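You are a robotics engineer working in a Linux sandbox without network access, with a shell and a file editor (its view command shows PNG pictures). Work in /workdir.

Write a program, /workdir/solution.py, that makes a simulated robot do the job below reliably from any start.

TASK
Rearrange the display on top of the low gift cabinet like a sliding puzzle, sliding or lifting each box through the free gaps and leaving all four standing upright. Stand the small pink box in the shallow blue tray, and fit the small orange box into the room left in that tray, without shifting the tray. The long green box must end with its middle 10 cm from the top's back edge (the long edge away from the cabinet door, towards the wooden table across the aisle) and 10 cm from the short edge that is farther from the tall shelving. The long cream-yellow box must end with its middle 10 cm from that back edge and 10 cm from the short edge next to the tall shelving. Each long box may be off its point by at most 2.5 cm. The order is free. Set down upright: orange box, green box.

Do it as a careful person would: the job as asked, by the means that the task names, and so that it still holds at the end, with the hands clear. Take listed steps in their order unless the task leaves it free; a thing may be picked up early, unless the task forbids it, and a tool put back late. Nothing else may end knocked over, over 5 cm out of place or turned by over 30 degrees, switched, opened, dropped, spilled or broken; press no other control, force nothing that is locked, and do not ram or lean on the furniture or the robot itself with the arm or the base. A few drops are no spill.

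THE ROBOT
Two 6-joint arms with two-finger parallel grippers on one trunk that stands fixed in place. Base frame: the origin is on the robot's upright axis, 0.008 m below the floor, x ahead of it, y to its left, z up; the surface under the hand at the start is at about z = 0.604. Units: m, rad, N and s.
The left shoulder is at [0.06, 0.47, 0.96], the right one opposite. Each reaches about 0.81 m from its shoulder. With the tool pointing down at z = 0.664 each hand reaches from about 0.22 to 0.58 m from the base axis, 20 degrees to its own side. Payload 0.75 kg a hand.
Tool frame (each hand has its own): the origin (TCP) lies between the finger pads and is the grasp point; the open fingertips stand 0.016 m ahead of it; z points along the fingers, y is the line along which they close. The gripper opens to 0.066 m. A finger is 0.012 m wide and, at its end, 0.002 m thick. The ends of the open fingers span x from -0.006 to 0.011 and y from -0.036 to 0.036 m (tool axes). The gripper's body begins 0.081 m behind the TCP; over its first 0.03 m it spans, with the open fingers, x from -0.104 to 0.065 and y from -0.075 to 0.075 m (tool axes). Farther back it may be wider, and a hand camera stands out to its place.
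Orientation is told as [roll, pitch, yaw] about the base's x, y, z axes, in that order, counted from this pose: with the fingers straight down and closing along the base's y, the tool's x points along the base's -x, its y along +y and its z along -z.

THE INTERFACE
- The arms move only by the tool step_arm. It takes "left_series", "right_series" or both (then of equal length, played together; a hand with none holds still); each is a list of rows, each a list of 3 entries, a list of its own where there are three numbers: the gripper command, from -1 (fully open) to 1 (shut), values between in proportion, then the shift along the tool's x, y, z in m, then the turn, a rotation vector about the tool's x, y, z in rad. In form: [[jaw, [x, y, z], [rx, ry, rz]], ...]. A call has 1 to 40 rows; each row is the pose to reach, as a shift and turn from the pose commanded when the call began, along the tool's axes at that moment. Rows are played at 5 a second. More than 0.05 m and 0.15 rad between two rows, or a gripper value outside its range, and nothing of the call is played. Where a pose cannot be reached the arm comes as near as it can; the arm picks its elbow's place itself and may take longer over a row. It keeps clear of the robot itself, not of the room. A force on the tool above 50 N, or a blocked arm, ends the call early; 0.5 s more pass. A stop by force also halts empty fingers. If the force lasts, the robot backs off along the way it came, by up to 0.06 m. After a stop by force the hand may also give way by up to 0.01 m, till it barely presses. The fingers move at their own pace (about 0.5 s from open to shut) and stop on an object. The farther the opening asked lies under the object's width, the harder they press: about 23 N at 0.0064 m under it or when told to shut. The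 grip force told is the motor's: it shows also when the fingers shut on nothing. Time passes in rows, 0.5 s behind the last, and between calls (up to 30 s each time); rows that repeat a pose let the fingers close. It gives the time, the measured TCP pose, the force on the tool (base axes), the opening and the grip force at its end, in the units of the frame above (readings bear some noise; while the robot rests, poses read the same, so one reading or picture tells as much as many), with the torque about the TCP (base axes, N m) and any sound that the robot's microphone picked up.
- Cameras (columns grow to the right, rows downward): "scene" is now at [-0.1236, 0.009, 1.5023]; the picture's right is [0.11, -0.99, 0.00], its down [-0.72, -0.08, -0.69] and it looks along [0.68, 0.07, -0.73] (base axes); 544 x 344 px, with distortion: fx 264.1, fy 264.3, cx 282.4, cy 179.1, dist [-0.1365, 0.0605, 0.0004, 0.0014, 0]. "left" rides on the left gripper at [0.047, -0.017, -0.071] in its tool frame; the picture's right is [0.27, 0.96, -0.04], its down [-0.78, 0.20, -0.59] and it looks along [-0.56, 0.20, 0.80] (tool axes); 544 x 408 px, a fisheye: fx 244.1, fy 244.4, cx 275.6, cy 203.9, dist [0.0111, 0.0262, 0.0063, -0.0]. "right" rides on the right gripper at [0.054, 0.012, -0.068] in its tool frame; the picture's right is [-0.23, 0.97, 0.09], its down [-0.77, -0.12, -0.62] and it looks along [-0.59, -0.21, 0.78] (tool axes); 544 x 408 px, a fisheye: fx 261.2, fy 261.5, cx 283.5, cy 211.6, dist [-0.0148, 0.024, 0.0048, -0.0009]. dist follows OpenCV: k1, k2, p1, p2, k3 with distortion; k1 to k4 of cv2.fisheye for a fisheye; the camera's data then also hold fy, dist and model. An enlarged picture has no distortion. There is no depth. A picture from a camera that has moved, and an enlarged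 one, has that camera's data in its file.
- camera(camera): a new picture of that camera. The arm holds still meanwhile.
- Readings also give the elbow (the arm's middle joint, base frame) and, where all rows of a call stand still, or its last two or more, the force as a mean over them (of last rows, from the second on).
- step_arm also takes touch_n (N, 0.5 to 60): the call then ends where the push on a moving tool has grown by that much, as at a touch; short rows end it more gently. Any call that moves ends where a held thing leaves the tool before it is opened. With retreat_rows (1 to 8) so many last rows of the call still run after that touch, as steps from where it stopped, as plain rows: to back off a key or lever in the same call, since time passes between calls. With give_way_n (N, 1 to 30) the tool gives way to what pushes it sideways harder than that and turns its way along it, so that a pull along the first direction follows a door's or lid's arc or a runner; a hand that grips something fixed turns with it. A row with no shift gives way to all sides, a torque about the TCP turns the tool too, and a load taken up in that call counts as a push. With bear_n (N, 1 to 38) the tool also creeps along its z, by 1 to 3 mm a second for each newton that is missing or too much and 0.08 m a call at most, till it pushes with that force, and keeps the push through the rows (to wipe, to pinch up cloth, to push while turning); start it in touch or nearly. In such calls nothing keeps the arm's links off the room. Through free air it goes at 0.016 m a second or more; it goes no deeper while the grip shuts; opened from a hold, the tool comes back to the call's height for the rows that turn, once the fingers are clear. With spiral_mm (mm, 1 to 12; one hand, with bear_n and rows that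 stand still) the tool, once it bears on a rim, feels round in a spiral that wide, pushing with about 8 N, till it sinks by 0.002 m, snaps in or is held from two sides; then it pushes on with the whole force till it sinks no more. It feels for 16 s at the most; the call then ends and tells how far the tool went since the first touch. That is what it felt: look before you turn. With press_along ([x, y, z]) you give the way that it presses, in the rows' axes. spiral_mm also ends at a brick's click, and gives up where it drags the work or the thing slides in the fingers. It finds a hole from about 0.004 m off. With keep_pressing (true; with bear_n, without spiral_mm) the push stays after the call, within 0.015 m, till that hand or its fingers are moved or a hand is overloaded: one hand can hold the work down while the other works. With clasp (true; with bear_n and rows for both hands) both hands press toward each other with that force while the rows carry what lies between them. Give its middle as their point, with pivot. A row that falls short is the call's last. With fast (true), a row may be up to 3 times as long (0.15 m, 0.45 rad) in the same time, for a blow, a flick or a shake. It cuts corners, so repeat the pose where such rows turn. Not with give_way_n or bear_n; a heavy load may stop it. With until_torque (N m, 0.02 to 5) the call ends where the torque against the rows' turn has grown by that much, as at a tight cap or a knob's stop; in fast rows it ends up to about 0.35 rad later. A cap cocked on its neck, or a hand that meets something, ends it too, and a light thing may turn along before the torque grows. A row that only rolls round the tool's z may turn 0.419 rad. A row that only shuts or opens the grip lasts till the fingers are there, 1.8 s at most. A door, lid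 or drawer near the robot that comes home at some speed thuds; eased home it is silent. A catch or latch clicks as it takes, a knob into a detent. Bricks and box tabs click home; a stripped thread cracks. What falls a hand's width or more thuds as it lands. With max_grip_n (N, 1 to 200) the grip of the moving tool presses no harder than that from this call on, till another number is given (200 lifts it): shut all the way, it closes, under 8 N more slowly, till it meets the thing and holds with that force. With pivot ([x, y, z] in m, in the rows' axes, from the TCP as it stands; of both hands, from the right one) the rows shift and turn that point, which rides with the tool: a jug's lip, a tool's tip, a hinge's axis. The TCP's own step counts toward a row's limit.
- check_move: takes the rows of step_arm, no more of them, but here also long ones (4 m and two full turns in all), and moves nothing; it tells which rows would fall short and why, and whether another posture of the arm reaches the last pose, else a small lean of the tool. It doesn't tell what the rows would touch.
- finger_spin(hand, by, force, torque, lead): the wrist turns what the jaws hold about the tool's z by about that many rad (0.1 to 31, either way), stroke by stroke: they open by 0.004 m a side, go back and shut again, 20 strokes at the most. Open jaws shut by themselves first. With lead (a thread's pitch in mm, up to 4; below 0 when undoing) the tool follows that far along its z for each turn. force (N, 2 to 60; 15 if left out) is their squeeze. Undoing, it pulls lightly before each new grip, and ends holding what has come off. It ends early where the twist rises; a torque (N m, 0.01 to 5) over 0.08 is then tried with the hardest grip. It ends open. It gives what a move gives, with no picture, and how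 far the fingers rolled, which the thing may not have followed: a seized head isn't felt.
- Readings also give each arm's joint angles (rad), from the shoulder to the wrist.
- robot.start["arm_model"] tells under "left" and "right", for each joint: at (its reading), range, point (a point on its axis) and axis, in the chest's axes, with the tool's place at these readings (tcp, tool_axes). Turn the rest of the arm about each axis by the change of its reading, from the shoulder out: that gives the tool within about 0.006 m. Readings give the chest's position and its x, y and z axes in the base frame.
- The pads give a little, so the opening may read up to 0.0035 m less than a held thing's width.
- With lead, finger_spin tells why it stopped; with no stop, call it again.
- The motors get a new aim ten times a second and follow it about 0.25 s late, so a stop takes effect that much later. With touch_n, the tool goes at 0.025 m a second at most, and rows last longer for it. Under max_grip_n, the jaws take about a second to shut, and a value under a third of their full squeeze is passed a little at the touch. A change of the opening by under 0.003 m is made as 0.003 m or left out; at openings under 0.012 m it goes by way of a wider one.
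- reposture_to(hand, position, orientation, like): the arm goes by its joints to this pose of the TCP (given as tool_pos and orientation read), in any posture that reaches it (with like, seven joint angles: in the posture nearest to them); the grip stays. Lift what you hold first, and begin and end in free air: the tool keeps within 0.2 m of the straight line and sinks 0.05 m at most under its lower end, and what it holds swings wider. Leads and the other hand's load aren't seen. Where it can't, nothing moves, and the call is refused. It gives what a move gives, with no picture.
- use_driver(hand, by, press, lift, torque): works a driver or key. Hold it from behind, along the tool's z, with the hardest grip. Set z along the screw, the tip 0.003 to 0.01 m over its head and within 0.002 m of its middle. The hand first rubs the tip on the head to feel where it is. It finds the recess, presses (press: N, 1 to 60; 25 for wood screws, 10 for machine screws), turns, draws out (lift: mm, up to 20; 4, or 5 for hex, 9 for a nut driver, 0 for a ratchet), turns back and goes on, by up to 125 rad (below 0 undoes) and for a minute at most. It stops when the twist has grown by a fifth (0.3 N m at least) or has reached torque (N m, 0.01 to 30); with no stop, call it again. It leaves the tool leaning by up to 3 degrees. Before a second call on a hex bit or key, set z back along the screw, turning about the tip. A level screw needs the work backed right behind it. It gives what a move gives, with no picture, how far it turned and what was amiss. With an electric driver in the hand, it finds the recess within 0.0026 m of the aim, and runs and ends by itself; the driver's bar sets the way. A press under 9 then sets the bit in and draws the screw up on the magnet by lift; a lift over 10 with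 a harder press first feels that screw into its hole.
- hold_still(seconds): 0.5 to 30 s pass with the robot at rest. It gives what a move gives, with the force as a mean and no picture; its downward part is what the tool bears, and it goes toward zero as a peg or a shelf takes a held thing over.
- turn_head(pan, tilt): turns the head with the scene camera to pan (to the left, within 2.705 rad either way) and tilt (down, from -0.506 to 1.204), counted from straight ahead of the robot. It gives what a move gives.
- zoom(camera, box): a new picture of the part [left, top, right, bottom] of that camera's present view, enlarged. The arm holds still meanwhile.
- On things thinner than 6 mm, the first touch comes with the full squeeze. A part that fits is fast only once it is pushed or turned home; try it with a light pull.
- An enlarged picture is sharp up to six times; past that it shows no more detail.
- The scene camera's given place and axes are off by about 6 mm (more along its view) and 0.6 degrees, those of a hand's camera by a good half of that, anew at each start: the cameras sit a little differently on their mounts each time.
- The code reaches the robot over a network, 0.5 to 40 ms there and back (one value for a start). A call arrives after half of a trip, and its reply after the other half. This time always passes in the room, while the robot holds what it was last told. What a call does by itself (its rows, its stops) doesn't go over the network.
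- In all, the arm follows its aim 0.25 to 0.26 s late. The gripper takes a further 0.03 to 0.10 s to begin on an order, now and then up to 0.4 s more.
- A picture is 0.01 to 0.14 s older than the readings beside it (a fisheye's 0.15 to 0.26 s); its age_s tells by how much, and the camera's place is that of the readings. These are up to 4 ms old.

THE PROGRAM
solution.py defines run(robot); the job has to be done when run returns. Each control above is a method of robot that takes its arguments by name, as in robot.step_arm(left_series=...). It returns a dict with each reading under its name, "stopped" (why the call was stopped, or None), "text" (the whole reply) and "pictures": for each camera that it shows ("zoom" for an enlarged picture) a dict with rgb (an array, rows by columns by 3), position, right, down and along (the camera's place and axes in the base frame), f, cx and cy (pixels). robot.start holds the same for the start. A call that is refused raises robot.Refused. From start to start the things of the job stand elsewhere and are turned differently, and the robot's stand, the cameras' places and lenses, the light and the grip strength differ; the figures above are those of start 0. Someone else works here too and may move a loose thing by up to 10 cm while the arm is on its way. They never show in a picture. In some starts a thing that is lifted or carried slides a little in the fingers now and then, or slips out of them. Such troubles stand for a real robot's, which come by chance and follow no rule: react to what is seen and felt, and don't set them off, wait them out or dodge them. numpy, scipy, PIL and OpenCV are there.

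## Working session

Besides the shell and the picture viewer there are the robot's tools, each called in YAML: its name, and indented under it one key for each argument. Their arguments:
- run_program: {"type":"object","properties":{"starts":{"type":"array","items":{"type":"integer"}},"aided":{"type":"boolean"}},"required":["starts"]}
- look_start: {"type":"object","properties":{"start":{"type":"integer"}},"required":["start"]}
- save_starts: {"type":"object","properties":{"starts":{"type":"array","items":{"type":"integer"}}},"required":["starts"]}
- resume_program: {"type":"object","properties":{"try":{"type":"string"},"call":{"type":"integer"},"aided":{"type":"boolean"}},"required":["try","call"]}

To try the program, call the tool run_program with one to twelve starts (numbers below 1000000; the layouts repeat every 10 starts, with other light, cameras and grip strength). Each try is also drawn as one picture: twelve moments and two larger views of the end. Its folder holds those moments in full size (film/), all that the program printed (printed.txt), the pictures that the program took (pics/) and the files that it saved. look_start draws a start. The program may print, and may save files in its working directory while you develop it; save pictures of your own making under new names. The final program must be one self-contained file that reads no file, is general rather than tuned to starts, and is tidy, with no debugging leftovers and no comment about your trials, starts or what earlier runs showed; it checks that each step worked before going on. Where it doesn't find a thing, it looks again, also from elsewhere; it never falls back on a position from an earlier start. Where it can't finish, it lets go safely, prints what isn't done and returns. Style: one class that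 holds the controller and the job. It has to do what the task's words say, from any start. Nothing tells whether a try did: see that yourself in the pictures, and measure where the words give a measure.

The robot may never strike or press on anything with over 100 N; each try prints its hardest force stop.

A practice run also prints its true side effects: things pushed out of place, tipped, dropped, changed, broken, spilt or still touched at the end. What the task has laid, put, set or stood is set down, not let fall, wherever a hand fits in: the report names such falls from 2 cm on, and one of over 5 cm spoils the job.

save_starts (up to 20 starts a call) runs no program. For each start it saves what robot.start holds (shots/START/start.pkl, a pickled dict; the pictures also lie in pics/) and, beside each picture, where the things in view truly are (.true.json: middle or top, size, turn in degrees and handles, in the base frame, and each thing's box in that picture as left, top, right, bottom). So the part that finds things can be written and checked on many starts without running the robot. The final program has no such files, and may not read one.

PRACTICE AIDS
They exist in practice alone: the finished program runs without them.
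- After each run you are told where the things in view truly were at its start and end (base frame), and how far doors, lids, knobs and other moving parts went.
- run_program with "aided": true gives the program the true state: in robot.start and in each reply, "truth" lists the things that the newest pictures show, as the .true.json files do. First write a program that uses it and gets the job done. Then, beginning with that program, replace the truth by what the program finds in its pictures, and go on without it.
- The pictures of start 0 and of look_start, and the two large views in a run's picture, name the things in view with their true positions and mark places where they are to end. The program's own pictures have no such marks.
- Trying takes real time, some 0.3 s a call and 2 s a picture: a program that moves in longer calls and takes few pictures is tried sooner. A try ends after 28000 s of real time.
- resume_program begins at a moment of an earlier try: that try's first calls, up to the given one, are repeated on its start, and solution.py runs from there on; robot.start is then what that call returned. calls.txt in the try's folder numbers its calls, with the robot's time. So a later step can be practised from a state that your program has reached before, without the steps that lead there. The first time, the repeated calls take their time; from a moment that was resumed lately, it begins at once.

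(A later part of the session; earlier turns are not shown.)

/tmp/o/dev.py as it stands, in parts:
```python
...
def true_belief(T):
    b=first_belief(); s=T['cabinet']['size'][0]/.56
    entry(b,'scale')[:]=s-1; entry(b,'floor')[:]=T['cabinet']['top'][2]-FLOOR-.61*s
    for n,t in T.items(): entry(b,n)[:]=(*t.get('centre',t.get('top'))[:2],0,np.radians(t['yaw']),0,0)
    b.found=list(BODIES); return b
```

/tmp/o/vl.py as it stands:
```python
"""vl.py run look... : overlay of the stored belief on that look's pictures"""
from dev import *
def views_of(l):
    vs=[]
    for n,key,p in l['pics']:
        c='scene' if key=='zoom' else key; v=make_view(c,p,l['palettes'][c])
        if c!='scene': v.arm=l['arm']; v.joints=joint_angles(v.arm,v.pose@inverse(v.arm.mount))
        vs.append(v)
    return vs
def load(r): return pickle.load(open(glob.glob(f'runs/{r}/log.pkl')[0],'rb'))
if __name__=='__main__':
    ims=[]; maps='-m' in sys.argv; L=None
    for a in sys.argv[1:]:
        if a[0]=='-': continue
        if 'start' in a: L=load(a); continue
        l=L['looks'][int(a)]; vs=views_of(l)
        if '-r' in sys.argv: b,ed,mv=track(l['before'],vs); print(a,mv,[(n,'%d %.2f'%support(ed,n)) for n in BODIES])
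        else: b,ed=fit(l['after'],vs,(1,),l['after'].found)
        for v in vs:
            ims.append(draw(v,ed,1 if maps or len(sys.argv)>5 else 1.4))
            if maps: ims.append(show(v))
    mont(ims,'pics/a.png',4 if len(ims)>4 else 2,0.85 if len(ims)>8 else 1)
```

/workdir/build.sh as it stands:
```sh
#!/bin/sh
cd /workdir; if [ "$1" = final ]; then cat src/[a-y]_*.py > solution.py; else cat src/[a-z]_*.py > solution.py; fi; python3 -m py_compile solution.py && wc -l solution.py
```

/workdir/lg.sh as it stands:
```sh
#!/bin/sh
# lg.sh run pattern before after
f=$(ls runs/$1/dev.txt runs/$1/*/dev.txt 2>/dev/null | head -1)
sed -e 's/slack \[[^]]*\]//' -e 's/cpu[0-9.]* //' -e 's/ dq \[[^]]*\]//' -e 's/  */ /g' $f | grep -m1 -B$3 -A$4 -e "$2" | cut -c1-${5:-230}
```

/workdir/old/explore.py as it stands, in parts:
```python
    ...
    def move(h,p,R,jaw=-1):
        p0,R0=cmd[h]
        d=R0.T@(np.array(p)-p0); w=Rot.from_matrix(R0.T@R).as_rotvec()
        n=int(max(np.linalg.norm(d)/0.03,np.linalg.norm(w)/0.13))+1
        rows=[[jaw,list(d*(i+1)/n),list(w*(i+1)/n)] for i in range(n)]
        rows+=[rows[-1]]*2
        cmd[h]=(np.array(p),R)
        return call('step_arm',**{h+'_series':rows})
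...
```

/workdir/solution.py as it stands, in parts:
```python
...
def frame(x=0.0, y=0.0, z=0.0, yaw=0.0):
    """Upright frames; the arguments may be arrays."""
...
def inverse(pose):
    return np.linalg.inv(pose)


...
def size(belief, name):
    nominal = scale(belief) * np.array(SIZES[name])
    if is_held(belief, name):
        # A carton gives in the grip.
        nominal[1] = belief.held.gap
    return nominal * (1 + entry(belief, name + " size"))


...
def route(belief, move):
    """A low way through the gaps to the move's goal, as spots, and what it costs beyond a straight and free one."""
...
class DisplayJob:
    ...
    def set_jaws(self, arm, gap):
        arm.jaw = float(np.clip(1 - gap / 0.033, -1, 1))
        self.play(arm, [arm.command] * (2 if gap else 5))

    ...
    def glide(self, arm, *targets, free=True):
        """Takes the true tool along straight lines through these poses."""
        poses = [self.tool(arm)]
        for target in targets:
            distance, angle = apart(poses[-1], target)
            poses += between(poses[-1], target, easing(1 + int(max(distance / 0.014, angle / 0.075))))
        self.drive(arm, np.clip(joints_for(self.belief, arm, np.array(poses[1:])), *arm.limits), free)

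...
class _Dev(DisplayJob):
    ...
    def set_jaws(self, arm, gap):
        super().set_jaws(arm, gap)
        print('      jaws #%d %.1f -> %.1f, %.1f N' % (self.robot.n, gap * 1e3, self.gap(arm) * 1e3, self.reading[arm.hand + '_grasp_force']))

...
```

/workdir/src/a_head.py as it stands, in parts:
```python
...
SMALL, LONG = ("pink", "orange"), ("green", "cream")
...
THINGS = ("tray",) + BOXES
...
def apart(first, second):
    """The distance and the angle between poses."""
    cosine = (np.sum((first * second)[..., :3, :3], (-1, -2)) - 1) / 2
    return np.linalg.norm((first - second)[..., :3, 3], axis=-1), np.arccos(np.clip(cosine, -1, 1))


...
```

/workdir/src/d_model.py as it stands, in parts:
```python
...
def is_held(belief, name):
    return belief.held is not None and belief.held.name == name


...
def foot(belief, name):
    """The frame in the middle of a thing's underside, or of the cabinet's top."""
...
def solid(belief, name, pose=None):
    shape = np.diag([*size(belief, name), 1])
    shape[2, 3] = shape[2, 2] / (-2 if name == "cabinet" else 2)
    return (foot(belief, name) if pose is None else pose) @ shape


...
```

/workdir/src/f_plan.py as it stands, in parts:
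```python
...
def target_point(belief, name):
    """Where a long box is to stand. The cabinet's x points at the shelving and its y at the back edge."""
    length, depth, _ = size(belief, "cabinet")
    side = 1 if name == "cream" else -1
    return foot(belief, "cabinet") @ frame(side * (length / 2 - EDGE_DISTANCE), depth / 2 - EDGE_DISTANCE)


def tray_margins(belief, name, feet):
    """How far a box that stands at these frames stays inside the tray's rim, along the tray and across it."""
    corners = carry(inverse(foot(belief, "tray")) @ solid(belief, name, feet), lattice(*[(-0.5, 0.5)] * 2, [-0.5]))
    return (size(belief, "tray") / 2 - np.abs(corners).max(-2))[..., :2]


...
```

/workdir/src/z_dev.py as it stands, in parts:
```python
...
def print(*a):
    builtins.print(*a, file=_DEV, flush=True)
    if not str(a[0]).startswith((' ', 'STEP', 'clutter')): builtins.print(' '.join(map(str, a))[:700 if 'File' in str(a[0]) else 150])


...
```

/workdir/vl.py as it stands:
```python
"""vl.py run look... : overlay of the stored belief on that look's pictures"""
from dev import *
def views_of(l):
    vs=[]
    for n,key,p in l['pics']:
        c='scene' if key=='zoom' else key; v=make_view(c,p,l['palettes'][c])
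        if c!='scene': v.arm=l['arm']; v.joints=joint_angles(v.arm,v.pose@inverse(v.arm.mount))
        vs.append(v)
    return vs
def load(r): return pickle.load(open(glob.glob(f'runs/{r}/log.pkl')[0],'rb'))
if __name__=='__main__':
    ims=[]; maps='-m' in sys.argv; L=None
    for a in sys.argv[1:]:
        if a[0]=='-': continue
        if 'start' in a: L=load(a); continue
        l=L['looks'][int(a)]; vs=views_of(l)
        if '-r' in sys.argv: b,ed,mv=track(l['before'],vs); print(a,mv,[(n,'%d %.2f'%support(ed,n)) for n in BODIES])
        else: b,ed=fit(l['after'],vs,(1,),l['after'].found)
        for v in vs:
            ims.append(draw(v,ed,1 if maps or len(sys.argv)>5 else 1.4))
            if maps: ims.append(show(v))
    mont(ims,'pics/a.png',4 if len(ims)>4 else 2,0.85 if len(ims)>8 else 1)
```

run_program:
  starts: [36,37,34,38,40,41,42,43,45,46,47,49]
  aided: true

```text
start 36: the program ran to its end; ended at 248 s after 143 calls; force stops 0; side effects: none; picture: runs/023_start36/film.png
truly, at the start (base frame, m): jelly mix box middle [0.538, -0.484, 0.713], turned -29.0 degrees; coin dish middle [0.43, -0.337, 0.661], turned -123.0 degrees; pudding mix box middle [0.632, -0.369, 0.713], turned 29.0 degrees; butter biscuits box middle [0.645, -0.245, 0.718], turned 54.0 degrees; gift cabinet top top [0.478, -0.356, 0.654], turned 51.0 degrees; matcha wafers box middle [0.418, -0.567, 0.718], turned 68.0 degrees
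truly, at the end (base frame, m): jelly mix box middle [0.403, -0.377, 0.717], turned -33.0 degrees; coin dish middle [0.43, -0.337, 0.661], turned -123.0 degrees; pudding mix box middle [0.456, -0.297, 0.717], turned -33.0 degrees; butter biscuits box middle [0.564, -0.142, 0.718], turned 51.0 degrees; gift cabinet top top [0.478, -0.356, 0.654], turned 51.0 degrees; matcha wafers box middle [0.286, -0.482, 0.718], turned 51.0 degrees
truly, parts that move: gift cabinet door turns from 0 (shut) to 105 (open) degrees: 0 at the start, 0 to 0 on the way, 0 at the end
END real 738 looks 31

start 37: the program ran to its end; ended at 219 s after 134 calls; force stops 0; side effects: none; picture: runs/023_start37/film.png
truly, at the start (base frame, m): jelly mix box middle [0.376, 0.211, 0.654], turned -102.0 degrees; coin dish middle [0.57, 0.153, 0.607], turned -79.0 degrees; pudding mix box middle [0.373, 0.108, 0.654], turned -74.0 degrees; butter biscuits box middle [0.472, -0.048, 0.659], turned -86.0 degrees; gift cabinet top top [0.472, 0.12, 0.6], turned -87.0 degrees; matcha wafers box middle [0.446, 0.35, 0.659], turned -87.0 degrees
truly, at the end (base frame, m): jelly mix box middle [0.578, 0.116, 0.658], turned -169.0 degrees; coin dish middle [0.57, 0.153, 0.607], turned -79.0 degrees; pudding mix box middle [0.563, 0.194, 0.658], turned 11.0 degrees; butter biscuits box middle [0.536, -0.069, 0.659], turned -117.0 degrees; gift cabinet top top [0.472, 0.12, 0.6], turned -87.0 degrees; matcha wafers box middle [0.518, 0.313, 0.659], turned -132.0 degrees
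truly, parts that move: gift cabinet door turns from 0 (shut) to 105 (open) degrees: 0 at the start, 0 to 0 on the way, 0 at the end
END real 611 looks 31

start 34: the program ran to its end; ended at 221 s after 137 calls; force stops 0; side effects: none; picture: runs/023_start34/film.png
truly, at the start (base frame, m): jelly mix box middle [0.613, 0.416, 0.695], turned 118.0 degrees; coin dish middle [0.497, 0.45, 0.645], turned 78.0 degrees; pudding mix box middle [0.638, 0.537, 0.695], turned -16.0 degrees; butter biscuits box middle [0.543, 0.649, 0.7], turned 82.0 degrees; gift cabinet top top [0.514, 0.454, 0.638], turned 86.0 degrees; matcha wafers box middle [0.544, 0.242, 0.7], turned 78.0 degrees
truly, at the end (base frame, m): jelly mix box middle [0.486, 0.405, 0.699], turned 168.0 degrees; coin dish middle [0.496, 0.45, 0.645], turned 78.0 degrees; pudding mix box middle [0.506, 0.493, 0.699], turned -12.0 degrees; butter biscuits box middle [0.464, 0.668, 0.7], turned 86.0 degrees; matcha wafers box middle [0.435, 0.251, 0.7], turned 86.0 degrees
truly, parts that move: gift cabinet door turns from 0 (shut) to 105 (open) degrees: 0 at the start, 0 to 0 on the way, 0 at the end
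END real 640 looks 31

start 38: the program ran to its end; ended at 243 s after 139 calls; force stops 0; side effects: none; picture: runs/023_start38/film.png
truly, at the start (base frame, m): jelly mix box middle [0.327, -0.035, 0.638], turned -82.0 degrees; coin dish middle [0.498, -0.095, 0.593], turned 173.0 degrees; pudding mix box middle [0.333, -0.127, 0.638], turned -94.0 degrees; butter biscuits box middle [0.41, -0.288, 0.643], turned -95.0 degrees; gift cabinet top top [0.464, -0.088, 0.586], turned -89.0 degrees; matcha wafers box middle [0.44, 0.122, 0.643], turned -88.0 degrees; bath salts pouch middle [0.717, -0.614, 0.823], turned -88.0 degrees
truly, at the end (base frame, m): jelly mix box middle [0.457, -0.091, 0.642], turned -97.0 degrees; coin dish middle [0.498, -0.095, 0.593], turned 173.0 degrees; pudding mix box middle [0.534, -0.1, 0.642], turned -97.0 degrees; butter biscuits box middle [0.52, -0.27, 0.643], turned -88.0 degrees; gift cabinet top top [0.464, -0.088, 0.586], turned -89.0 degrees; matcha wafers box middle [0.512, 0.096, 0.643], turned -89.0 degrees
truly, parts that move: gift cabinet door turns from 0 (shut) to 105 (open) degrees: 0 at the start, 0 to 0 on the way, 0 at the end
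END real 713 looks 31

start 40: the program ran to its end; ended at 209 s after 134 calls; force stops 0; side effects: none; picture: runs/023_start40/film.png
truly, at the start (base frame, m): jelly mix box middle [0.332, 0.122, 0.657], turned -93.0 degrees; coin dish middle [0.464, 0.086, 0.611], turned -179.0 degrees; pudding mix box middle [0.334, 0.014, 0.657], turned -83.0 degrees; butter biscuits box middle [0.348, -0.137, 0.662], turned -72.0 degrees; gift cabinet top top [0.43, 0.094, 0.604], turned -89.0 degrees; matcha wafers box middle [0.31, 0.278, 0.662], turned -89.0 degrees
truly, at the end (base frame, m): jelly mix box middle [0.508, 0.087, 0.661], turned -89.0 degrees; coin dish middle [0.464, 0.086, 0.611], turned -179.0 degrees; pudding mix box middle [0.423, 0.083, 0.661], turned -89.0 degrees; butter biscuits box middle [0.489, -0.092, 0.662], turned -88.0 degrees; gift cabinet top top [0.43, 0.094, 0.604], turned -89.0 degrees; matcha wafers box middle [0.481, 0.283, 0.662], turned -89.0 degrees
truly, parts that move: gift cabinet door turns from 0 (shut) to 105 (open) degrees: 0 at the start, 0 to 0 on the way, 0 at the end
END real 571 looks 31

start 41: the program ran to its end; ended at 255 s after 158 calls; force stops 0; side effects: none; picture: runs/023_start41/film.png
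truly, at the start (base frame, m): jelly mix box middle [0.328, 0.144, 0.629], turned -21.0 degrees; coin dish middle [0.51, 0.101, 0.584], turned 94.0 degrees; pudding mix box middle [0.326, 0.048, 0.629], turned -11.0 degrees; butter biscuits box middle [0.378, -0.093, 0.634], turned -84.0 degrees; gift cabinet top top [0.432, 0.094, 0.578], turned -92.0 degrees; matcha wafers box middle [0.381, 0.279, 0.634], turned -103.0 degrees
truly, at the end (base frame, m): jelly mix box middle [0.509, 0.142, 0.633], turned 4.0 degrees; coin dish middle [0.51, 0.101, 0.584], turned 94.0 degrees; pudding mix box middle [0.514, 0.07, 0.633], turned 4.0 degrees; butter biscuits box middle [0.476, -0.086, 0.634], turned -91.0 degrees; gift cabinet top top [0.432, 0.094, 0.578], turned -92.0 degrees; matcha wafers box middle [0.486, 0.274, 0.634], turned -92.0 degrees
truly, parts that move: gift cabinet door turns from 0 (shut) to 105 (open) degrees: 0 at the start, 0 to 0 on the way, 0 at the end
Trouble: step_arm stopped: stopped in row 8 (right hand): the held thing left the tool; the commanded pose is now the measured one
END real 707 looks 36

start 42: the program ran to its end; ended at 240 s after 138 calls; force stops 0; side effects: none; picture: runs/023_start42/film.png
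truly, at the start (base frame, m): jelly mix box middle [0.295, 0.174, 0.643], turned -86.0 degrees; coin dish middle [0.5, 0.107, 0.597], turned 76.0 degrees; pudding mix box middle [0.302, 0.08, 0.643], turned -89.0 degrees; butter biscuits box middle [0.382, 0.018, 0.648], turned -83.0 degrees; gift cabinet top top [0.427, 0.129, 0.59], turned -86.0 degrees; matcha wafers box middle [0.374, 0.314, 0.648], turned -92.0 degrees
truly, at the end (base frame, m): jelly mix box middle [0.51, 0.148, 0.647], turned -13.0 degrees; coin dish middle [0.5, 0.107, 0.597], turned 76.0 degrees; pudding mix box middle [0.49, 0.067, 0.647], turned -13.0 degrees; butter biscuits box middle [0.492, -0.055, 0.648], turned -161.0 degrees; gift cabinet top top [0.427, 0.129, 0.59], turned -86.0 degrees; matcha wafers box middle [0.47, 0.32, 0.648], turned -86.0 degrees
truly, parts that move: gift cabinet door turns from 0 (shut) to 105 (open) degrees: 0 at the start, 0 to 0 on the way, 0 at the end
END real 652 looks 31

start 43: the program ran to its end; ended at 210 s after 135 calls; force stops 0; side effects: none; picture: runs/023_start43/film.png
truly, at the start (base frame, m): jelly mix box middle [0.393, -0.013, 0.629], turned -89.0 degrees; coin dish middle [0.511, -0.061, 0.584], turned 165.0 degrees; pudding mix box middle [0.346, -0.124, 0.629], turned 56.0 degrees; butter biscuits box middle [0.44, -0.254, 0.634], turned -91.0 degrees; gift cabinet top top [0.472, -0.033, 0.578], turned -90.0 degrees; matcha wafers box middle [0.409, 0.185, 0.634], turned -84.0 degrees; bath salts pouch middle [0.72, -0.556, 0.811], turned -105.0 degrees; tissues box middle [0.72, -0.605, 1.007], turned -89.0 degrees; tissues box middle [0.72, -0.605, 1.063], turned -90.0 degrees
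truly, at the end (base frame, m): jelly mix box middle [0.542, -0.067, 0.633], turned -105.0 degrees; coin dish middle [0.511, -0.061, 0.584], turned 165.0 degrees; pudding mix box middle [0.466, -0.049, 0.633], turned 75.0 degrees; butter biscuits box middle [0.522, -0.22, 0.634], turned -90.0 degrees; gift cabinet top top [0.472, -0.033, 0.578], turned -90.0 degrees; matcha wafers box middle [0.521, 0.147, 0.634], turned -90.0 degrees
truly, parts that move: gift cabinet door turns from 0 (shut) to 105 (open) degrees: 0 at the start, 0 to 0 on the way, 0 at the end
END real 565 looks 31

start 45: the program ran to its end; ended at 224 s after 136 calls; force stops 0; side effects: none; picture: runs/023_start45/film.png
truly, at the start (base frame, m): jelly mix box middle [0.304, 0.114, 0.647], turned 105.0 degrees; coin dish middle [0.508, 0.089, 0.602], turned -165.0 degrees; pudding mix box middle [0.325, -0.068, 0.647], turned -124.0 degrees; butter biscuits box middle [0.42, -0.149, 0.652], turned -85.0 degrees; gift cabinet top top [0.422, 0.067, 0.595], turned -86.0 degrees; matcha wafers box middle [0.355, 0.203, 0.652], turned -72.0 degrees
truly, at the end (base frame, m): jelly mix box middle [0.469, 0.078, 0.651], turned 105.0 degrees; coin dish middle [0.508, 0.089, 0.602], turned -165.0 degrees; pudding mix box middle [0.536, 0.096, 0.651], turned -75.0 degrees; butter biscuits box middle [0.488, -0.11, 0.652], turned -86.0 degrees; gift cabinet top top [0.422, 0.067, 0.595], turned -86.0 degrees; matcha wafers box middle [0.458, 0.255, 0.652], turned -86.0 degrees
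truly, parts that move: gift cabinet door turns from 0 (shut) to 105 (open) degrees: 0 at the start, 0 to 0 on the way, 0 at the end
END real 672 looks 31

start 46: the program ran to its end; ended at 229 s after 143 calls; force stops 0; side effects: none; picture: runs/023_start46/film.png
truly, at the start (base frame, m): jelly mix box middle [0.538, -0.484, 0.713], turned -29.0 degrees; coin dish middle [0.43, -0.337, 0.661], turned -123.0 degrees; pudding mix box middle [0.632, -0.369, 0.713], turned 29.0 degrees; butter biscuits box middle [0.645, -0.245, 0.718], turned 54.0 degrees; gift cabinet top top [0.478, -0.356, 0.654], turned 51.0 degrees; matcha wafers box middle [0.418, -0.567, 0.718], turned 68.0 degrees
truly, at the end (base frame, m): jelly mix box middle [0.405, -0.377, 0.717], turned -33.0 degrees; coin dish middle [0.43, -0.337, 0.661], turned -123.0 degrees; pudding mix box middle [0.456, -0.296, 0.717], turned -33.0 degrees; butter biscuits box middle [0.562, -0.141, 0.718], turned 51.0 degrees; gift cabinet top top [0.478, -0.356, 0.654], turned 51.0 degrees; matcha wafers box middle [0.285, -0.482, 0.718], turned 51.0 degrees
truly, parts that move: gift cabinet door turns from 0 (shut) to 105 (open) degrees: 0 at the start, 0 to 0 on the way, 0 at the end
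END real 679 looks 31

start 47: the program ran to its end; ended at 227 s after 139 calls; force stops 0; side effects: none; picture: runs/023_start47/film.png
truly, at the start (base frame, m): jelly mix box middle [0.376, 0.211, 0.654], turned -102.0 degrees; coin dish middle [0.57, 0.153, 0.607], turned -79.0 degrees; pudding mix box middle [0.373, 0.108, 0.654], turned -74.0 degrees; butter biscuits box middle [0.472, -0.048, 0.659], turned -86.0 degrees; gift cabinet top top [0.472, 0.12, 0.6], turned -87.0 degrees; matcha wafers box middle [0.446, 0.35, 0.659], turned -87.0 degrees
truly, at the end (base frame, m): jelly mix box middle [0.579, 0.117, 0.658], turned -169.0 degrees; coin dish middle [0.57, 0.153, 0.607], turned -79.0 degrees; pudding mix box middle [0.562, 0.195, 0.658], turned 11.0 degrees; butter biscuits box middle [0.534, -0.068, 0.659], turned -117.0 degrees; gift cabinet top top [0.472, 0.12, 0.6], turned -87.0 degrees; matcha wafers box middle [0.518, 0.312, 0.659], turned -132.0 degrees
truly, parts that move: gift cabinet door turns from 0 (shut) to 105 (open) degrees: 0 at the start, 0 to 0 on the way, 0 at the end
END real 640 looks 31

start 49: the program ran to its end; ended at 215 s after 135 calls; force stops 0; side effects: none; picture: runs/023_start49/film.png
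truly, at the start (base frame, m): jelly mix box middle [0.328, 0.136, 0.623], turned -168.0 degrees; coin dish middle [0.471, 0.126, 0.578], turned 4.0 degrees; pudding mix box middle [0.327, 0.066, 0.623], turned 177.0 degrees; butter biscuits box middle [0.444, -0.059, 0.628], turned -84.0 degrees; gift cabinet top top [0.427, 0.095, 0.572], turned -85.0 degrees; matcha wafers box middle [0.289, 0.291, 0.628], turned -83.0 degrees
truly, at the end (base frame, m): jelly mix box middle [0.507, 0.129, 0.627], turned -86.0 degrees; coin dish middle [0.471, 0.126, 0.578], turned 4.0 degrees; pudding mix box middle [0.43, 0.122, 0.627], turned 93.0 degrees; butter biscuits box middle [0.491, -0.079, 0.628], turned -100.0 degrees; gift cabinet top top [0.427, 0.095, 0.572], turned -85.0 degrees; matcha wafers box middle [0.462, 0.277, 0.628], turned -85.0 degrees
truly, parts that move: gift cabinet door turns from 0 (shut) to 105 (open) degrees: 0 at the start, 0 to 0 on the way, 0 at the end
END real 579 looks 31
```

```bash
cd /workdir && export OMP_NUM_THREADS=1 && cat > chk.py <<'E'
"""aided runs: end measures, things that moved by themselves, worst belief errors"""
from vl import *
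for r in sorted(glob.glob('runs/'+sys.argv[1]+'*')):
    r=r[5:]
    try: L=load(r)['looks']
    except Exception: continue
    if len(L)<5 or len(L[0]['truth'])<6: continue
    T0,T=L[0]['truth'],L[-1]['truth']; b=true_belief(T); note=''; worst=0
    for k,(p,l) in enumerate(zip(L,L[1:]),1):
        for n in THINGS:
            d=np.array(l['truth'][n]['centre'])-p['truth'][n]['centre']
            if np.linalg.norm(d)>.003 and not any(is_held(x,n) for x in (p['after'],l['before'])): note+=' | look%d %s %s'%(k,n,d*1e3)
        d={n:solid(l['after'],n)[:3,3]-l['truth'][n]['centre'] for n in THINGS}; m=np.median(list(d.values()),0); worst=max(worst,max(np.abs(d[n]-m).max() for n in THINGS))
    print(r,'long off',[round(1e3*apart(foot(b,n),target_point(b,n))[0]) for n in LONG],'rim',[round(1e3*tray_margins(b,n,foot(b,n)).min()) for n in SMALL],'tray %.1f'%(1e3*np.linalg.norm(np.array(T['tray']['centre'])-T0['tray']['centre'])),'tilt',max(T[n]['tilt'] for n in THINGS),'err %.0f'%(worst*1e3),note)
E
python3 chk.py 023; python3 chk.py 022 | grep '|'; python3 chk.py 015 | grep '|'; ./lg.sh 023_start41 "held thing left" 6 8 200;  ./lg.sh 022_start32 "held thing left" 6 8 200
```

```text
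023_start34 long off [2, 1] rim [12, 12] tray 1.0 tilt 0 err 4 
023_start36 long off [1, 3] rim [12, 13] tray 0.0 tilt 0 err 3 
023_start37 long off [2, 2] rim [11, 11] tray 0.0 tilt 0 err 7 
023_start38 long off [1, 2] rim [11, 11] tray 0.0 tilt 0 err 3 
023_start40 long off [1, 2] rim [12, 10] tray 0.0 tilt 0 err 4 
023_start41 long off [2, 3] rim [10, 10] tray 0.0 tilt 0 err 2 
023_start42 long off [3, 3] rim [11, 12] tray 0.0 tilt 0 err 1 
023_start43 long off [0, 7] rim [9, 12] tray 0.0 tilt 0 err 4 
023_start45 long off [3, 3] rim [11, 11] tray 0.0 tilt 0 err 4 
023_start46 long off [0, 1] rim [13, 13] tray 0.0 tilt 0 err 1 
023_start47 long off [3, 4] rim [10, 12] tray 0.0 tilt 0 err 3 
023_start49 long off [2, 2] rim [11, 10] tray 0.0 tilt 0 err 3 
015_start16 long off [2, 488] rim [9, 4] tray 18.6 tilt 90 err 698  | look42 orange [-11.  -1.  -1.] | look46 pink [ 1. -3.  0.] | look49 pink [-7. -6.  0.] | look52 tray [-10.  -5.   0.] | look52 pink [-13.  -2.   0.] | look54 cream [-251.  421. -698.]
015_start22 long off [1, 235] rim [11, -257] tray 0.0 tilt 127 err 573  | look22 orange [ -66.   32. -558.] | look56 orange [-12.   4.  -8.]
 drive #33 r 5 err [-0.4 0.1 -0.1] F [-11.7, -11.5, 8.9]
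 look4 #35 t48 cab 91/115 tra 100/62 pin 79/59 ora 64/59 gre 70/91 cre 76/135 hand 70/190 
 jaws #36 0.0 -> 45.8, 6.9 N
 drive #37 r 3 err [1.6 1.6 3.5] F [11.9, 12.5, -14.7]
 look5 #39 t56 cab 90/104 tra 98/55 pin 77/49 ora 80/41 gre 76/88 cre 76/125 hand 72/137 HELD [0.4 0.3] depth 18.8 lean -9.6 side 0.0 twist -0.5 gap -0.9 
STEP cream right held lean -10 grasp [ 0.4 0.3 94.1] goal [481.4 -91.8 577. ] 73 vias 0 cost 0.34
 TEXT 40 stopped in row 8 (right hand): the held thing left the tool; the commanded pose is now the measured one
Trouble: step_arm stopped: stopped in row 8 (right hand): the held thing left the tool; the commanded pose is now the measured one
 jaws #41 58.7 -> 58.6, 0.0 N
 drive #42 r 8 DOWN err [ 4.4 2.9 16.7] F [-2.7, -2.7, -10.0]
 look6 #45 t68 cab 95/155 tra 100/86 pin 82/51 ora 83/79 gre 81/70 cre 60/124 hand 79/204 MOVED [('cream', 84)] MISSING [] 
STEP cream right free lean 10 grasp [ 0. 0. 94.9] goal [480.4 -91.8 577.1] 88 vias 0 cost 0.53
 drive #46 r 33 err [0.4 0.4 2.9] F [17.0, 13.1, -5.9]
 look7 #48 t83 cab 93/121 tra 100/60 pin 78/38 ora 80/73 gre 82/70 cre 77/161 hand 79/169 
STEP cream right free lean 10 grasp [ 0. 0. 94.9] goal [481.9 -90.6 576.7] 88 vias 0 cost 0.29
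 jaws #80 62.4 -> 61.9, 0.1 N
 drive #81 r 6 err [-0.3 0.2 0.6] F [-7.3, -8.8, 4.5]
 look16 #83 t132 cab 97/105 tra 86/69 pin 96/77 ora 68/93 gre 75/104 cre 77/145 hand 77/302 
 drive #84 r 5 err [-0.6 -0.8 -0.4] F [-11.5, -14.7, 8.0]
 look17 #86 t135 cab 95/83 tra 70/30 pin 90/65 ora 81/70 gre 77/89 cre 78/139 hand 74/206 
 jaws #87 0.0 -> 47.5, 7.3 N
 TEXT 88 stopped in row 15 (right hand): the held thing left the tool; the commanded pose is now the measured one
Trouble: step_arm stopped: stopped in row 15 (right hand): the held thing left the tool; the commanded pose is now the measured one
 jaws #89 59.4 -> 59.8, 0.1 N
 drive #90 r 7 DOWN err [ 5.3 3.4 20.1] F [-0.6, -1.4, -8.8]
 look18 #93 t148 cab 96/119 tra 87/70 pin 92/95 ora 73/83 gre 79/111 cre 76/125 hand 79/292 
STEP cream right free lean -20 grasp [ 0. 0. 98.3] goal [494.4 -53.9 588.9] 19 vias 0 cost 1.68
 drive #94 r 3 err [-1.2 -1.4 -2.4] F [3.8, 5.2, 5.4]
 look19 #96 t152 cab 98/111 tra 89/67 pin 93/89 ora 70/84 gre 79/104 cre 79/143 hand 80/292 
STEP cream right free lean -20 grasp [ 0. 0. 98.3] goal [494.4 -53.9 588.9] 19 vias 0 cost 1.58
```

```bash
cd /workdir && ./build.sh && cat > exp1.py <<'E'


_R = np.random.default_rng(int(abs(time.time() * 1000)) % 2 ** 31)
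GRIP_FORCE = float(_R.choice([4, 4, 12, 16, 23]))
_step = _Dev.step


def _dropping(self, move):
    b = self.belief
    if b.held and move.name in SMALL and not hasattr(self, 'once') and not move.detour:
        self.once = True
        spots = np.vstack([np.linspace(a, c, 40) for a, c in zip(move.route, move.route[1:])])
        inside = (size(b, 'tray')[:2] / 2 - np.abs(inverse(foot(b, 'tray')) @ frame(*spots.T))[:, :2, 3]).min(1)
        want = _R.uniform(-0.03, 0.03); k = int(np.argmax(inside > want))
        self.glide(move.arm, *frame(*np.vstack([move.route[:k // 40 + 1], spots[k]]).T) @ move.grasp)
        print('FORCED DROP', move.name, 'inside %.0f' % (want * 1e3), 'grip', GRIP_FORCE)
        self.set_jaws(move.arm, 0.06)
        raise RuntimeError('test')
    _step(self, move)


_Dev.step = _dropping
E
cat exp1.py >> solution.py; python3 -m py_compile solution.py
```

```text
1405 solution.py
```

run_program:
  starts: [40,31,42,43,34,45,46,49]
  aided: true

```text
start 40: the program ran to its end; ended at 229 s after 153 calls; force stops 0; side effects: pudding box broken; jelly box broken; matcha wafers broken; picture: runs/024_start40/film.png
truly, at the start (base frame, m): jelly mix box middle [0.332, 0.122, 0.657], turned -93.0 degrees; coin dish middle [0.464, 0.086, 0.611], turned -179.0 degrees; pudding mix box middle [0.334, 0.014, 0.657], turned -83.0 degrees; butter biscuits box middle [0.348, -0.137, 0.662], turned -72.0 degrees; gift cabinet top top [0.43, 0.094, 0.604], turned -89.0 degrees; matcha wafers box middle [0.31, 0.278, 0.662], turned -89.0 degrees
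truly, at the end (base frame, m): jelly mix box middle [0.511, 0.091, 0.661], turned -89.0 degrees; coin dish middle [0.464, 0.086, 0.611], turned -179.0 degrees; pudding mix box middle [0.422, 0.085, 0.661], turned -89.0 degrees; butter biscuits box middle [0.488, -0.091, 0.662], turned -88.0 degrees; gift cabinet top top [0.43, 0.094, 0.604], turned -89.0 degrees; matcha wafers box middle [0.479, 0.283, 0.662], turned -89.0 degrees
truly, parts that move: gift cabinet door turns from 0 (shut) to 105 (open) degrees: 0 at the start, 0 to 0 on the way, 0 at the end
FORCED DROP pink inside -27 grip 16.0
Trouble: test
END real 548 looks 35

start 31: the program ran to its end; ended at 295 s after 195 calls; force stops 0; side effects: pudding box broken; jelly box broken; picture: runs/024_start31/film.png
truly, at the start (base frame, m): jelly mix box middle [0.328, 0.144, 0.629], turned -21.0 degrees; coin dish middle [0.51, 0.101, 0.584], turned 94.0 degrees; pudding mix box middle [0.326, 0.048, 0.629], turned -11.0 degrees; butter biscuits box middle [0.378, -0.093, 0.634], turned -84.0 degrees; gift cabinet top top [0.433, 0.094, 0.578], turned -92.0 degrees; matcha wafers box middle [0.381, 0.278, 0.634], turned -103.0 degrees
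truly, at the end (base frame, m): jelly mix box middle [0.517, 0.069, 0.633], turned 4.0 degrees; coin dish middle [0.512, 0.101, 0.584], turned 94.0 degrees; pudding mix box middle [0.509, 0.141, 0.633], turned 4.0 degrees; butter biscuits box middle [0.478, -0.088, 0.634], turned -92.0 degrees; gift cabinet top top [0.433, 0.094, 0.578], turned -92.0 degrees; matcha wafers box middle [0.491, 0.272, 0.634], turned -92.0 degrees
truly, parts that move: gift cabinet door turns from 0 (shut) to 105 (open) degrees: 0 at the start, 0 to 0 on the way, 0 at the end
FORCED DROP pink inside 18 grip 16.0
Trouble: test
Trouble: something isn't where it was
Trouble: step_arm stopped: stopped in row 8 (left hand): the held thing left the tool; the commanded pose is now the measured one
END real 723 looks 45

start 42: the program ran to its end; ended at 306 s after 172 calls; force stops 0; side effects: none; picture: runs/024_start42/film.png
truly, at the start (base frame, m): jelly mix box middle [0.295, 0.174, 0.643], turned -86.0 degrees; coin dish middle [0.5, 0.107, 0.597], turned 76.0 degrees; pudding mix box middle [0.302, 0.08, 0.643], turned -89.0 degrees; butter biscuits box middle [0.382, 0.018, 0.648], turned -83.0 degrees; gift cabinet top top [0.427, 0.129, 0.59], turned -86.0 degrees; matcha wafers box middle [0.374, 0.314, 0.648], turned -92.0 degrees
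truly, at the end (base frame, m): jelly mix box middle [0.509, 0.151, 0.647], turned -13.0 degrees; coin dish middle [0.499, 0.108, 0.597], turned 76.0 degrees; pudding mix box middle [0.491, 0.071, 0.647], turned 167.0 degrees; butter biscuits box middle [0.492, -0.055, 0.648], turned -146.0 degrees; gift cabinet top top [0.427, 0.129, 0.59], turned -86.0 degrees; matcha wafers box middle [0.468, 0.32, 0.648], turned -86.0 degrees
truly, parts that move: gift cabinet door turns from 0 (shut) to 105 (open) degrees: 0 at the start, 0 to 0 on the way, 0 at the end
FORCED DROP pink inside 19 grip 12.0
Trouble: test
Trouble: something isn't where it was
END real 763 looks 38

start 43: the program ran to its end; ended at 277 s after 132 calls; force stops 0; side effects: jelly box tipped; jelly box broken; jelly box was dropped, not set down; jelly mix box was let fall 7 cm into its place; picture: runs/024_start43/film.png
truly, at the start (base frame, m): jelly mix box middle [0.393, -0.013, 0.629], turned -89.0 degrees; coin dish middle [0.511, -0.061, 0.584], turned 165.0 degrees; pudding mix box middle [0.346, -0.124, 0.629], turned 56.0 degrees; butter biscuits box middle [0.44, -0.254, 0.634], turned -91.0 degrees; gift cabinet top top [0.472, -0.033, 0.578], turned -90.0 degrees; matcha wafers box middle [0.409, 0.185, 0.634], turned -84.0 degrees; bath salts pouch middle [0.72, -0.556, 0.811], turned -105.0 degrees; tissues box middle [0.72, -0.605, 1.007], turned -89.0 degrees; tissues box middle [0.72, -0.605, 1.063], turned -90.0 degrees
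truly, at the end (base frame, m): jelly mix box middle [0.365, -0.023, 0.596], turned -97.0 degrees; coin dish middle [0.511, -0.061, 0.584], turned 165.0 degrees; pudding mix box middle [0.472, -0.049, 0.633], turned -105.0 degrees; butter biscuits box middle [0.523, -0.219, 0.634], turned -90.0 degrees; gift cabinet top top [0.472, -0.033, 0.578], turned -90.0 degrees; matcha wafers box middle [0.521, 0.147, 0.634], turned -90.0 degrees
truly, parts that move: gift cabinet door turns from 0 (shut) to 105 (open) degrees: 0 at the start, 0 to 0 on the way, 0 at the end
FORCED DROP pink inside -11 grip 16.0
Trouble: test
Not done: the pink box doesn't stand in its place.
END real 703 looks 29

start 34: the program ran to its end; ended at 300 s after 203 calls; force stops 0; side effects: pudding box broken; jelly box broken; picture: runs/024_start34/film.png
truly, at the start (base frame, m): jelly mix box middle [0.613, 0.416, 0.695], turned 118.0 degrees; coin dish middle [0.497, 0.45, 0.645], turned 78.0 degrees; pudding mix box middle [0.638, 0.537, 0.695], turned -16.0 degrees; butter biscuits box middle [0.543, 0.649, 0.7], turned 82.0 degrees; gift cabinet top top [0.514, 0.454, 0.638], turned 86.0 degrees; matcha wafers box middle [0.544, 0.242, 0.7], turned 78.0 degrees
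truly, at the end (base frame, m): jelly mix box middle [0.493, 0.406, 0.699], turned 168.0 degrees; coin dish middle [0.499, 0.449, 0.645], turned 78.0 degrees; pudding mix box middle [0.508, 0.494, 0.699], turned -11.0 degrees; butter biscuits box middle [0.464, 0.667, 0.7], turned 86.0 degrees; matcha wafers box middle [0.436, 0.252, 0.7], turned 86.0 degrees
truly, parts that move: gift cabinet door turns from 0 (shut) to 105 (open) degrees: 0 at the start, 0 to 0 on the way, 0 at the end
FORCED DROP pink inside 1 grip 16.0
Trouble: test
Trouble: something isn't where it was
Trouble: step_arm stopped: stopped in row 6 (left hand): the held thing left the tool; the commanded pose is now the measured one
Trouble: step_arm stopped: stopped in row 15 (left hand): the held thing left the tool; the commanded pose is now the measured one
END real 709 looks 47

start 45: the program ran to its end; ended at 362 s after 206 calls; force stops 0; side effects: none; picture: runs/024_start45/film.png
truly, at the start (base frame, m): jelly mix box middle [0.304, 0.114, 0.647], turned 105.0 degrees; coin dish middle [0.508, 0.089, 0.602], turned -165.0 degrees; pudding mix box middle [0.325, -0.068, 0.647], turned -124.0 degrees; butter biscuits box middle [0.42, -0.149, 0.652], turned -85.0 degrees; gift cabinet top top [0.422, 0.067, 0.595], turned -86.0 degrees; matcha wafers box middle [0.355, 0.203, 0.652], turned -72.0 degrees
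truly, at the end (base frame, m): jelly mix box middle [0.464, 0.078, 0.651], turned 105.0 degrees; coin dish middle [0.508, 0.089, 0.602], turned -165.0 degrees; pudding mix box middle [0.537, 0.097, 0.651], turned -75.0 degrees; butter biscuits box middle [0.487, -0.11, 0.652], turned -86.0 degrees; gift cabinet top top [0.422, 0.067, 0.595], turned -86.0 degrees; matcha wafers box middle [0.459, 0.253, 0.652], turned -86.0 degrees
truly, parts that move: gift cabinet door turns from 0 (shut) to 105 (open) degrees: 0 at the start, 0 to 0 on the way, 0 at the end
FORCED DROP orange inside 6 grip 4.0
Trouble: test
Trouble: step_arm stopped: stopped in row 21 (left hand): the held thing left the tool; the commanded pose is now the measured one
Trouble: step_arm stopped: stopped in row 1 (left hand): the held thing left the tool; the commanded pose is now the measured one
END real 894 looks 46

start 46: the program ran to its end; ended at 291 s after 178 calls; force stops 0; side effects: none; picture: runs/024_start46/film.png
truly, at the start (base frame, m): jelly mix box middle [0.538, -0.484, 0.713], turned -29.0 degrees; coin dish middle [0.43, -0.337, 0.661], turned -123.0 degrees; pudding mix box middle [0.632, -0.369, 0.713], turned 29.0 degrees; butter biscuits box middle [0.645, -0.245, 0.718], turned 54.0 degrees; gift cabinet top top [0.478, -0.356, 0.654], turned 51.0 degrees; matcha wafers box middle [0.418, -0.567, 0.718], turned 68.0 degrees
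truly, at the end (base frame, m): jelly mix box middle [0.401, -0.374, 0.717], turned -34.0 degrees; coin dish middle [0.427, -0.334, 0.661], turned -124.0 degrees; pudding mix box middle [0.453, -0.295, 0.717], turned -34.0 degrees; butter biscuits box middle [0.561, -0.142, 0.718], turned 51.0 degrees; gift cabinet top top [0.478, -0.356, 0.654], turned 51.0 degrees; matcha wafers box middle [0.285, -0.482, 0.718], turned 51.0 degrees
truly, parts that move: gift cabinet door turns from 0 (shut) to 105 (open) degrees: 0 at the start, 0 to 0 on the way, 0 at the end
FORCED DROP pink inside -28 grip 4.0
Trouble: test
Trouble: something isn't where it was
Trouble: something isn't where it was
END real 708 looks 40

start 49: the program ran to its end; ended at 275 s after 170 calls; force stops 0; side effects: none; picture: runs/024_start49/film.png
truly, at the start (base frame, m): jelly mix box middle [0.328, 0.136, 0.623], turned -168.0 degrees; coin dish middle [0.471, 0.126, 0.578], turned 4.0 degrees; pudding mix box middle [0.327, 0.066, 0.623], turned 177.0 degrees; butter biscuits box middle [0.444, -0.059, 0.628], turned -84.0 degrees; gift cabinet top top [0.427, 0.095, 0.572], turned -85.0 degrees; matcha wafers box middle [0.289, 0.291, 0.628], turned -83.0 degrees
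truly, at the end (base frame, m): jelly mix box middle [0.508, 0.129, 0.627], turned -87.0 degrees; coin dish middle [0.472, 0.126, 0.578], turned 3.0 degrees; pudding mix box middle [0.432, 0.122, 0.627], turned 93.0 degrees; butter biscuits box middle [0.49, -0.08, 0.628], turned -85.0 degrees; gift cabinet top top [0.427, 0.095, 0.572], turned -85.0 degrees; matcha wafers box middle [0.461, 0.277, 0.628], turned -85.0 degrees
truly, parts that move: gift cabinet door turns from 0 (shut) to 105 (open) degrees: 0 at the start, 0 to 0 on the way, 0 at the end
FORCED DROP pink inside -29 grip 4.0
Trouble: test
Trouble: something isn't where it was
END real 647 looks 40
```

```bash
cd /workdir && ./build.sh; for s in 31 34 45 46; do echo == $s; ./lg.sh 024_start$s "FORCED" 0 75 250 | grep -v -e "drive" -e '^STEP.*held' -e TEXT | sed -e 's/cab [0-9/]* tra [0-9/]* //' -e 's/gre [0-9/]* cre [0-9/]* //' -e 's/goal.*vias//' -e 's/; the comm.*//' | head -20; done
```

```text
1405 solution.py
== 31
FORCED DROP pink inside 18 grip 16.0
 jaws #44 60.0 -> 59.8, 0.1 N
Trouble: test
 jaws #45 53.5 -> 53.9, 0.1 N
 look7 #49 t70 pin 93/86 ora 81/37 hand 72/257 MOVED [('pink', 17)] MISSING [] ERR pink [ 4.3 -0.7 -4.3] tilt 8
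STEP pink left free lean -30 grasp [ 0. 0. 95.1]  0 cost 2.19
 look8 #52 t76 pin 95/83 ora 81/37 hand 99/143 ERR pink [ 4.3 -0.4 -4.2] tilt 8
STEP pink left free lean -30 grasp [ 0. 0. 95.1]  0 cost 2.00
 jaws #53 52.8 -> 53.9, 0.0 N
 look9 #57 t83 pin 83/109 ora 80/36 hand 89/178 ERR pink [ 2.9 -0.4 -3.7] tilt 8
 look10 #61 t88 pin 79/131 ora 80/36 hand 85/213 MOVED [('pink', 16)] MISSING [] ERR pink [ 1.7 2.2 -1.5] tilt 8
Trouble: something isn't where it was
 look11 #65 t95 pin 95/86 ora 80/35 hand 100/137 ERR pink [ 0. 0. -1.4] tilt 8
STEP pink left free lean -30 grasp [ 0. 0. 95.5]  0 cost 2.02
 jaws #66 52.5 -> 53.9, 0.2 N
 look12 #69 t101 pin 96/126 ora 80/36 hand 91/223 ERR pink [ 0. -0. -1.4] tilt 8
 look13 #73 t106 pin 84/142 ora 80/36 hand 89/225 ERR pink [ 0.4 -0.2 -1.4] tilt 8
 jaws #74 0.0 -> 28.0, 14.0 N
 look14 #77 t112 pin 84/120 ora 80/36 hand 84/234 HELD [5.2 0.5] depth 11.5 lean -28.4 side 0.0 twist 0.0 gap -9.9 ERR pink [-3. -1. 1.7] tilt 8
 look15 #80 t117 pin 89/118 ora 80/36 hand 93/208 HELD [5.4 0.5] depth 5.9 lean -26.1 side -0.0 twist -0.2 gap -9.9 
== 34
FORCED DROP pink inside 1 grip 16.0
 jaws #40 60.0 -> 59.9, 0.0 N
Trouble: test
 jaws #41 58.4 -> 59.9, 0.1 N
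 look6 #45 t54 pin 57/80 ora 84/97 hand 72/265 MOVED [('pink', 21)] MISSING [] ERR pink [-4.5 0. -8.3] tilt 11
STEP pink left free lean -10 grasp [ 0. 0. 96.5]  0 cost 0.69
 look7 #48 t59 pin 65/91 ora 86/87 hand 80/292 ERR pink [-4.6 0. -7.9] tilt 11
STEP pink left free lean -10 grasp [ 0. 0. 96.6]  0 cost 0.60
 jaws #49 56.1 -> 55.7, 0.0 N
 look8 #52 t66 pin 54/122 ora 92/80 hand 81/332 ERR pink [-4.1 0. -7.9] tilt 11
 look9 #55 t69 pin 85/143 ora 88/77 hand 90/323 MOVED [('pink', 21)] MISSING [] ERR pink [ 1.1 1.4 -5.1] tilt 11 ERR green [-4.6 -1.2 0.3] tilt 0
Trouble: something isn't where it was
 look10 #59 t75 pin 89/89 ora 85/90 hand 80/286 ERR pink [ 1.2 0.6 -4.9] tilt 11 ERR green [-4.5 -1.4 0.3] tilt 0
STEP pink left free lean -10 grasp [ 0. 0. 96.9]  0 cost 0.67
 look11 #62 t80 pin 91/81 ora 95/86 hand 84/252 ERR pink [ 1.6 0.2 -4.8] tilt 11 ERR green [-4.4 -1.4 0.3] tilt 0
STEP pink left free lean -10 grasp [ 0. 0. 97.]  0 cost 0.82
 jaws #63 55.6 -> 55.7, 0.1 N
 look12 #66 t86 pin 87/115 ora 92/83 hand 89/313 ERR pink [ 2.1 0.4 -4.7] tilt 11 ERR green [-4.7 -1.1 0.3] tilt 0
 look13 #69 t88 pin 85/146 ora 92/78 hand 91/331 ERR pink [ 1.5 0.1 -4.5] tilt 11 ERR green [-4.8 -1. 0.3] tilt 0
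 jaws #70 0.0 -> 28.8, 14.1 N
== 45
FORCED DROP orange inside 6 grip 4.0
 jaws #41 60.0 -> 59.5, 0.0 N
Trouble: test
 jaws #42 54.9 -> 55.7, 0.0 N
 look6 #46 t65 pin 100/40 ora 71/103 hand 71/280 MOVED [('orange', 30)] MISSING [] ERR orange [ 2. 3.6 -1.7] tilt 14
STEP orange left free lean 30 grasp [ 0. 0. 87.]  0 cost 1.96
 look7 #49 t75 pin 85/49 ora 78/94 hand 70/297 ERR orange [ 1.2 3.7 -1.1] tilt 14
STEP orange left free lean 30 grasp [ 0. 0. 86.9]  0 cost 2.01
 jaws #50 56.9 -> 55.7, 0.1 N
 look8 #53 t83 pin 100/53 ora 85/130 hand 80/263 ERR orange [ 1.3 3.3 -1.2] tilt 14
 look9 #56 t87 pin 100/61 ora 77/169 hand 78/291 ERR orange [ 1.2 2.1 -1.3] tilt 14
 jaws #59 0.0 -> 37.4, 3.4 N
 look10 #62 t96 pin 100/59 ora 96/134 hand 81/260 HELD [-1.5 -0.9] depth -2.1 lean 25.4 side -0.6 twist 0.1 gap -5.9 ERR orange [ 0.1 -0. 0.5] tilt 13
Trouble: step_arm stopped: stopped in row 21 (left hand): the held thing left the tool
 jaws #64 53.9 -> 54.2, 0.1 N
 look11 #68 t109 pin 100/37 ora 69/94 hand 81/290 ERR orange [ 0.1 4.5 -2.5] tilt 7
STEP pink left free lean 10 grasp [ 0. 0. 97.2]  2 cost 1.78
 look12 #71 t116 pin 92/91 ora 67/55 hand 77/237 MOVED [('orange', 36)] MISSING [] ERR orange [-10.8 -3.6 -9.6] tilt 7
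STEP orange left free lean 30 grasp [ 0. 0. 86.4]  0 cost 1.94
 look13 #74 t126 pin 97/36 ora 88/93 hand 77/280 MOVED [('orange', 35)] MISSING [] ERR orange [ 2.9 0.8 -3.1] tilt 7
== 46
FORCED DROP pink inside -28 grip 4.0
 jaws #41 60.0 -> 60.0, 0.1 N
Trouble: test
 jaws #42 59.6 -> 60.0, 0.0 N
 look6 #46 t62 pin 84/110 ora 95/101 hand 81/389 MOVED [('pink', 16)] MISSING [] ERR pink [ 5.1 -2. -6.8] tilt 11
STEP pink right free lean -10 grasp [ 0. 0. 99.8]  0 cost 0.71
 jaws #47 63.8 -> 64.2, 0.0 N
 look7 #50 t68 pin 68/150 ora 83/98 hand 71/330 MOVED [('pink', 14)] MISSING [] ERR pink [-6.2 3.9 -7.2] tilt 11
Trouble: something isn't where it was
 look8 #54 t75 pin 80/108 ora 81/105 hand 76/377 MOVED [('pink', 12)] MISSING [] ERR pink [ 3.5 -0.9 -7.1] tilt 11
STEP pink right free lean -10 grasp [ 0. 0. 100.]  0 cost 0.61
 jaws #55 64.3 -> 64.2, 0.0 N
 look9 #59 t83 pin 69/153 ora 81/94 hand 71/327 ERR pink [-4.8 3. -7.1] tilt 11
 look10 #62 t88 pin 92/156 ora 97/76 hand 79/268 MOVED [('pink', 24)] MISSING [] ERR pink [-1.4 0. -0.1] tilt 11
Trouble: something isn't where it was
 look11 #66 t95 pin 97/107 ora 95/70 hand 85/324 ERR pink [-1.1 0. -0.1] tilt 11
STEP pink right free lean 0 grasp [ 0. 0. 100.]  0 cost 0.58
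 jaws #67 64.1 -> 64.2, 0.0 N
 look12 #70 t102 pin 93/145 ora 82/101 hand 82/319 ERR pink [-1. 0. -0.1] tilt 11
 look13 #73 t106 pin 87/165 ora 85/91 hand 76/282 ERR pink [-1. 0. -0.1] tilt 11
```

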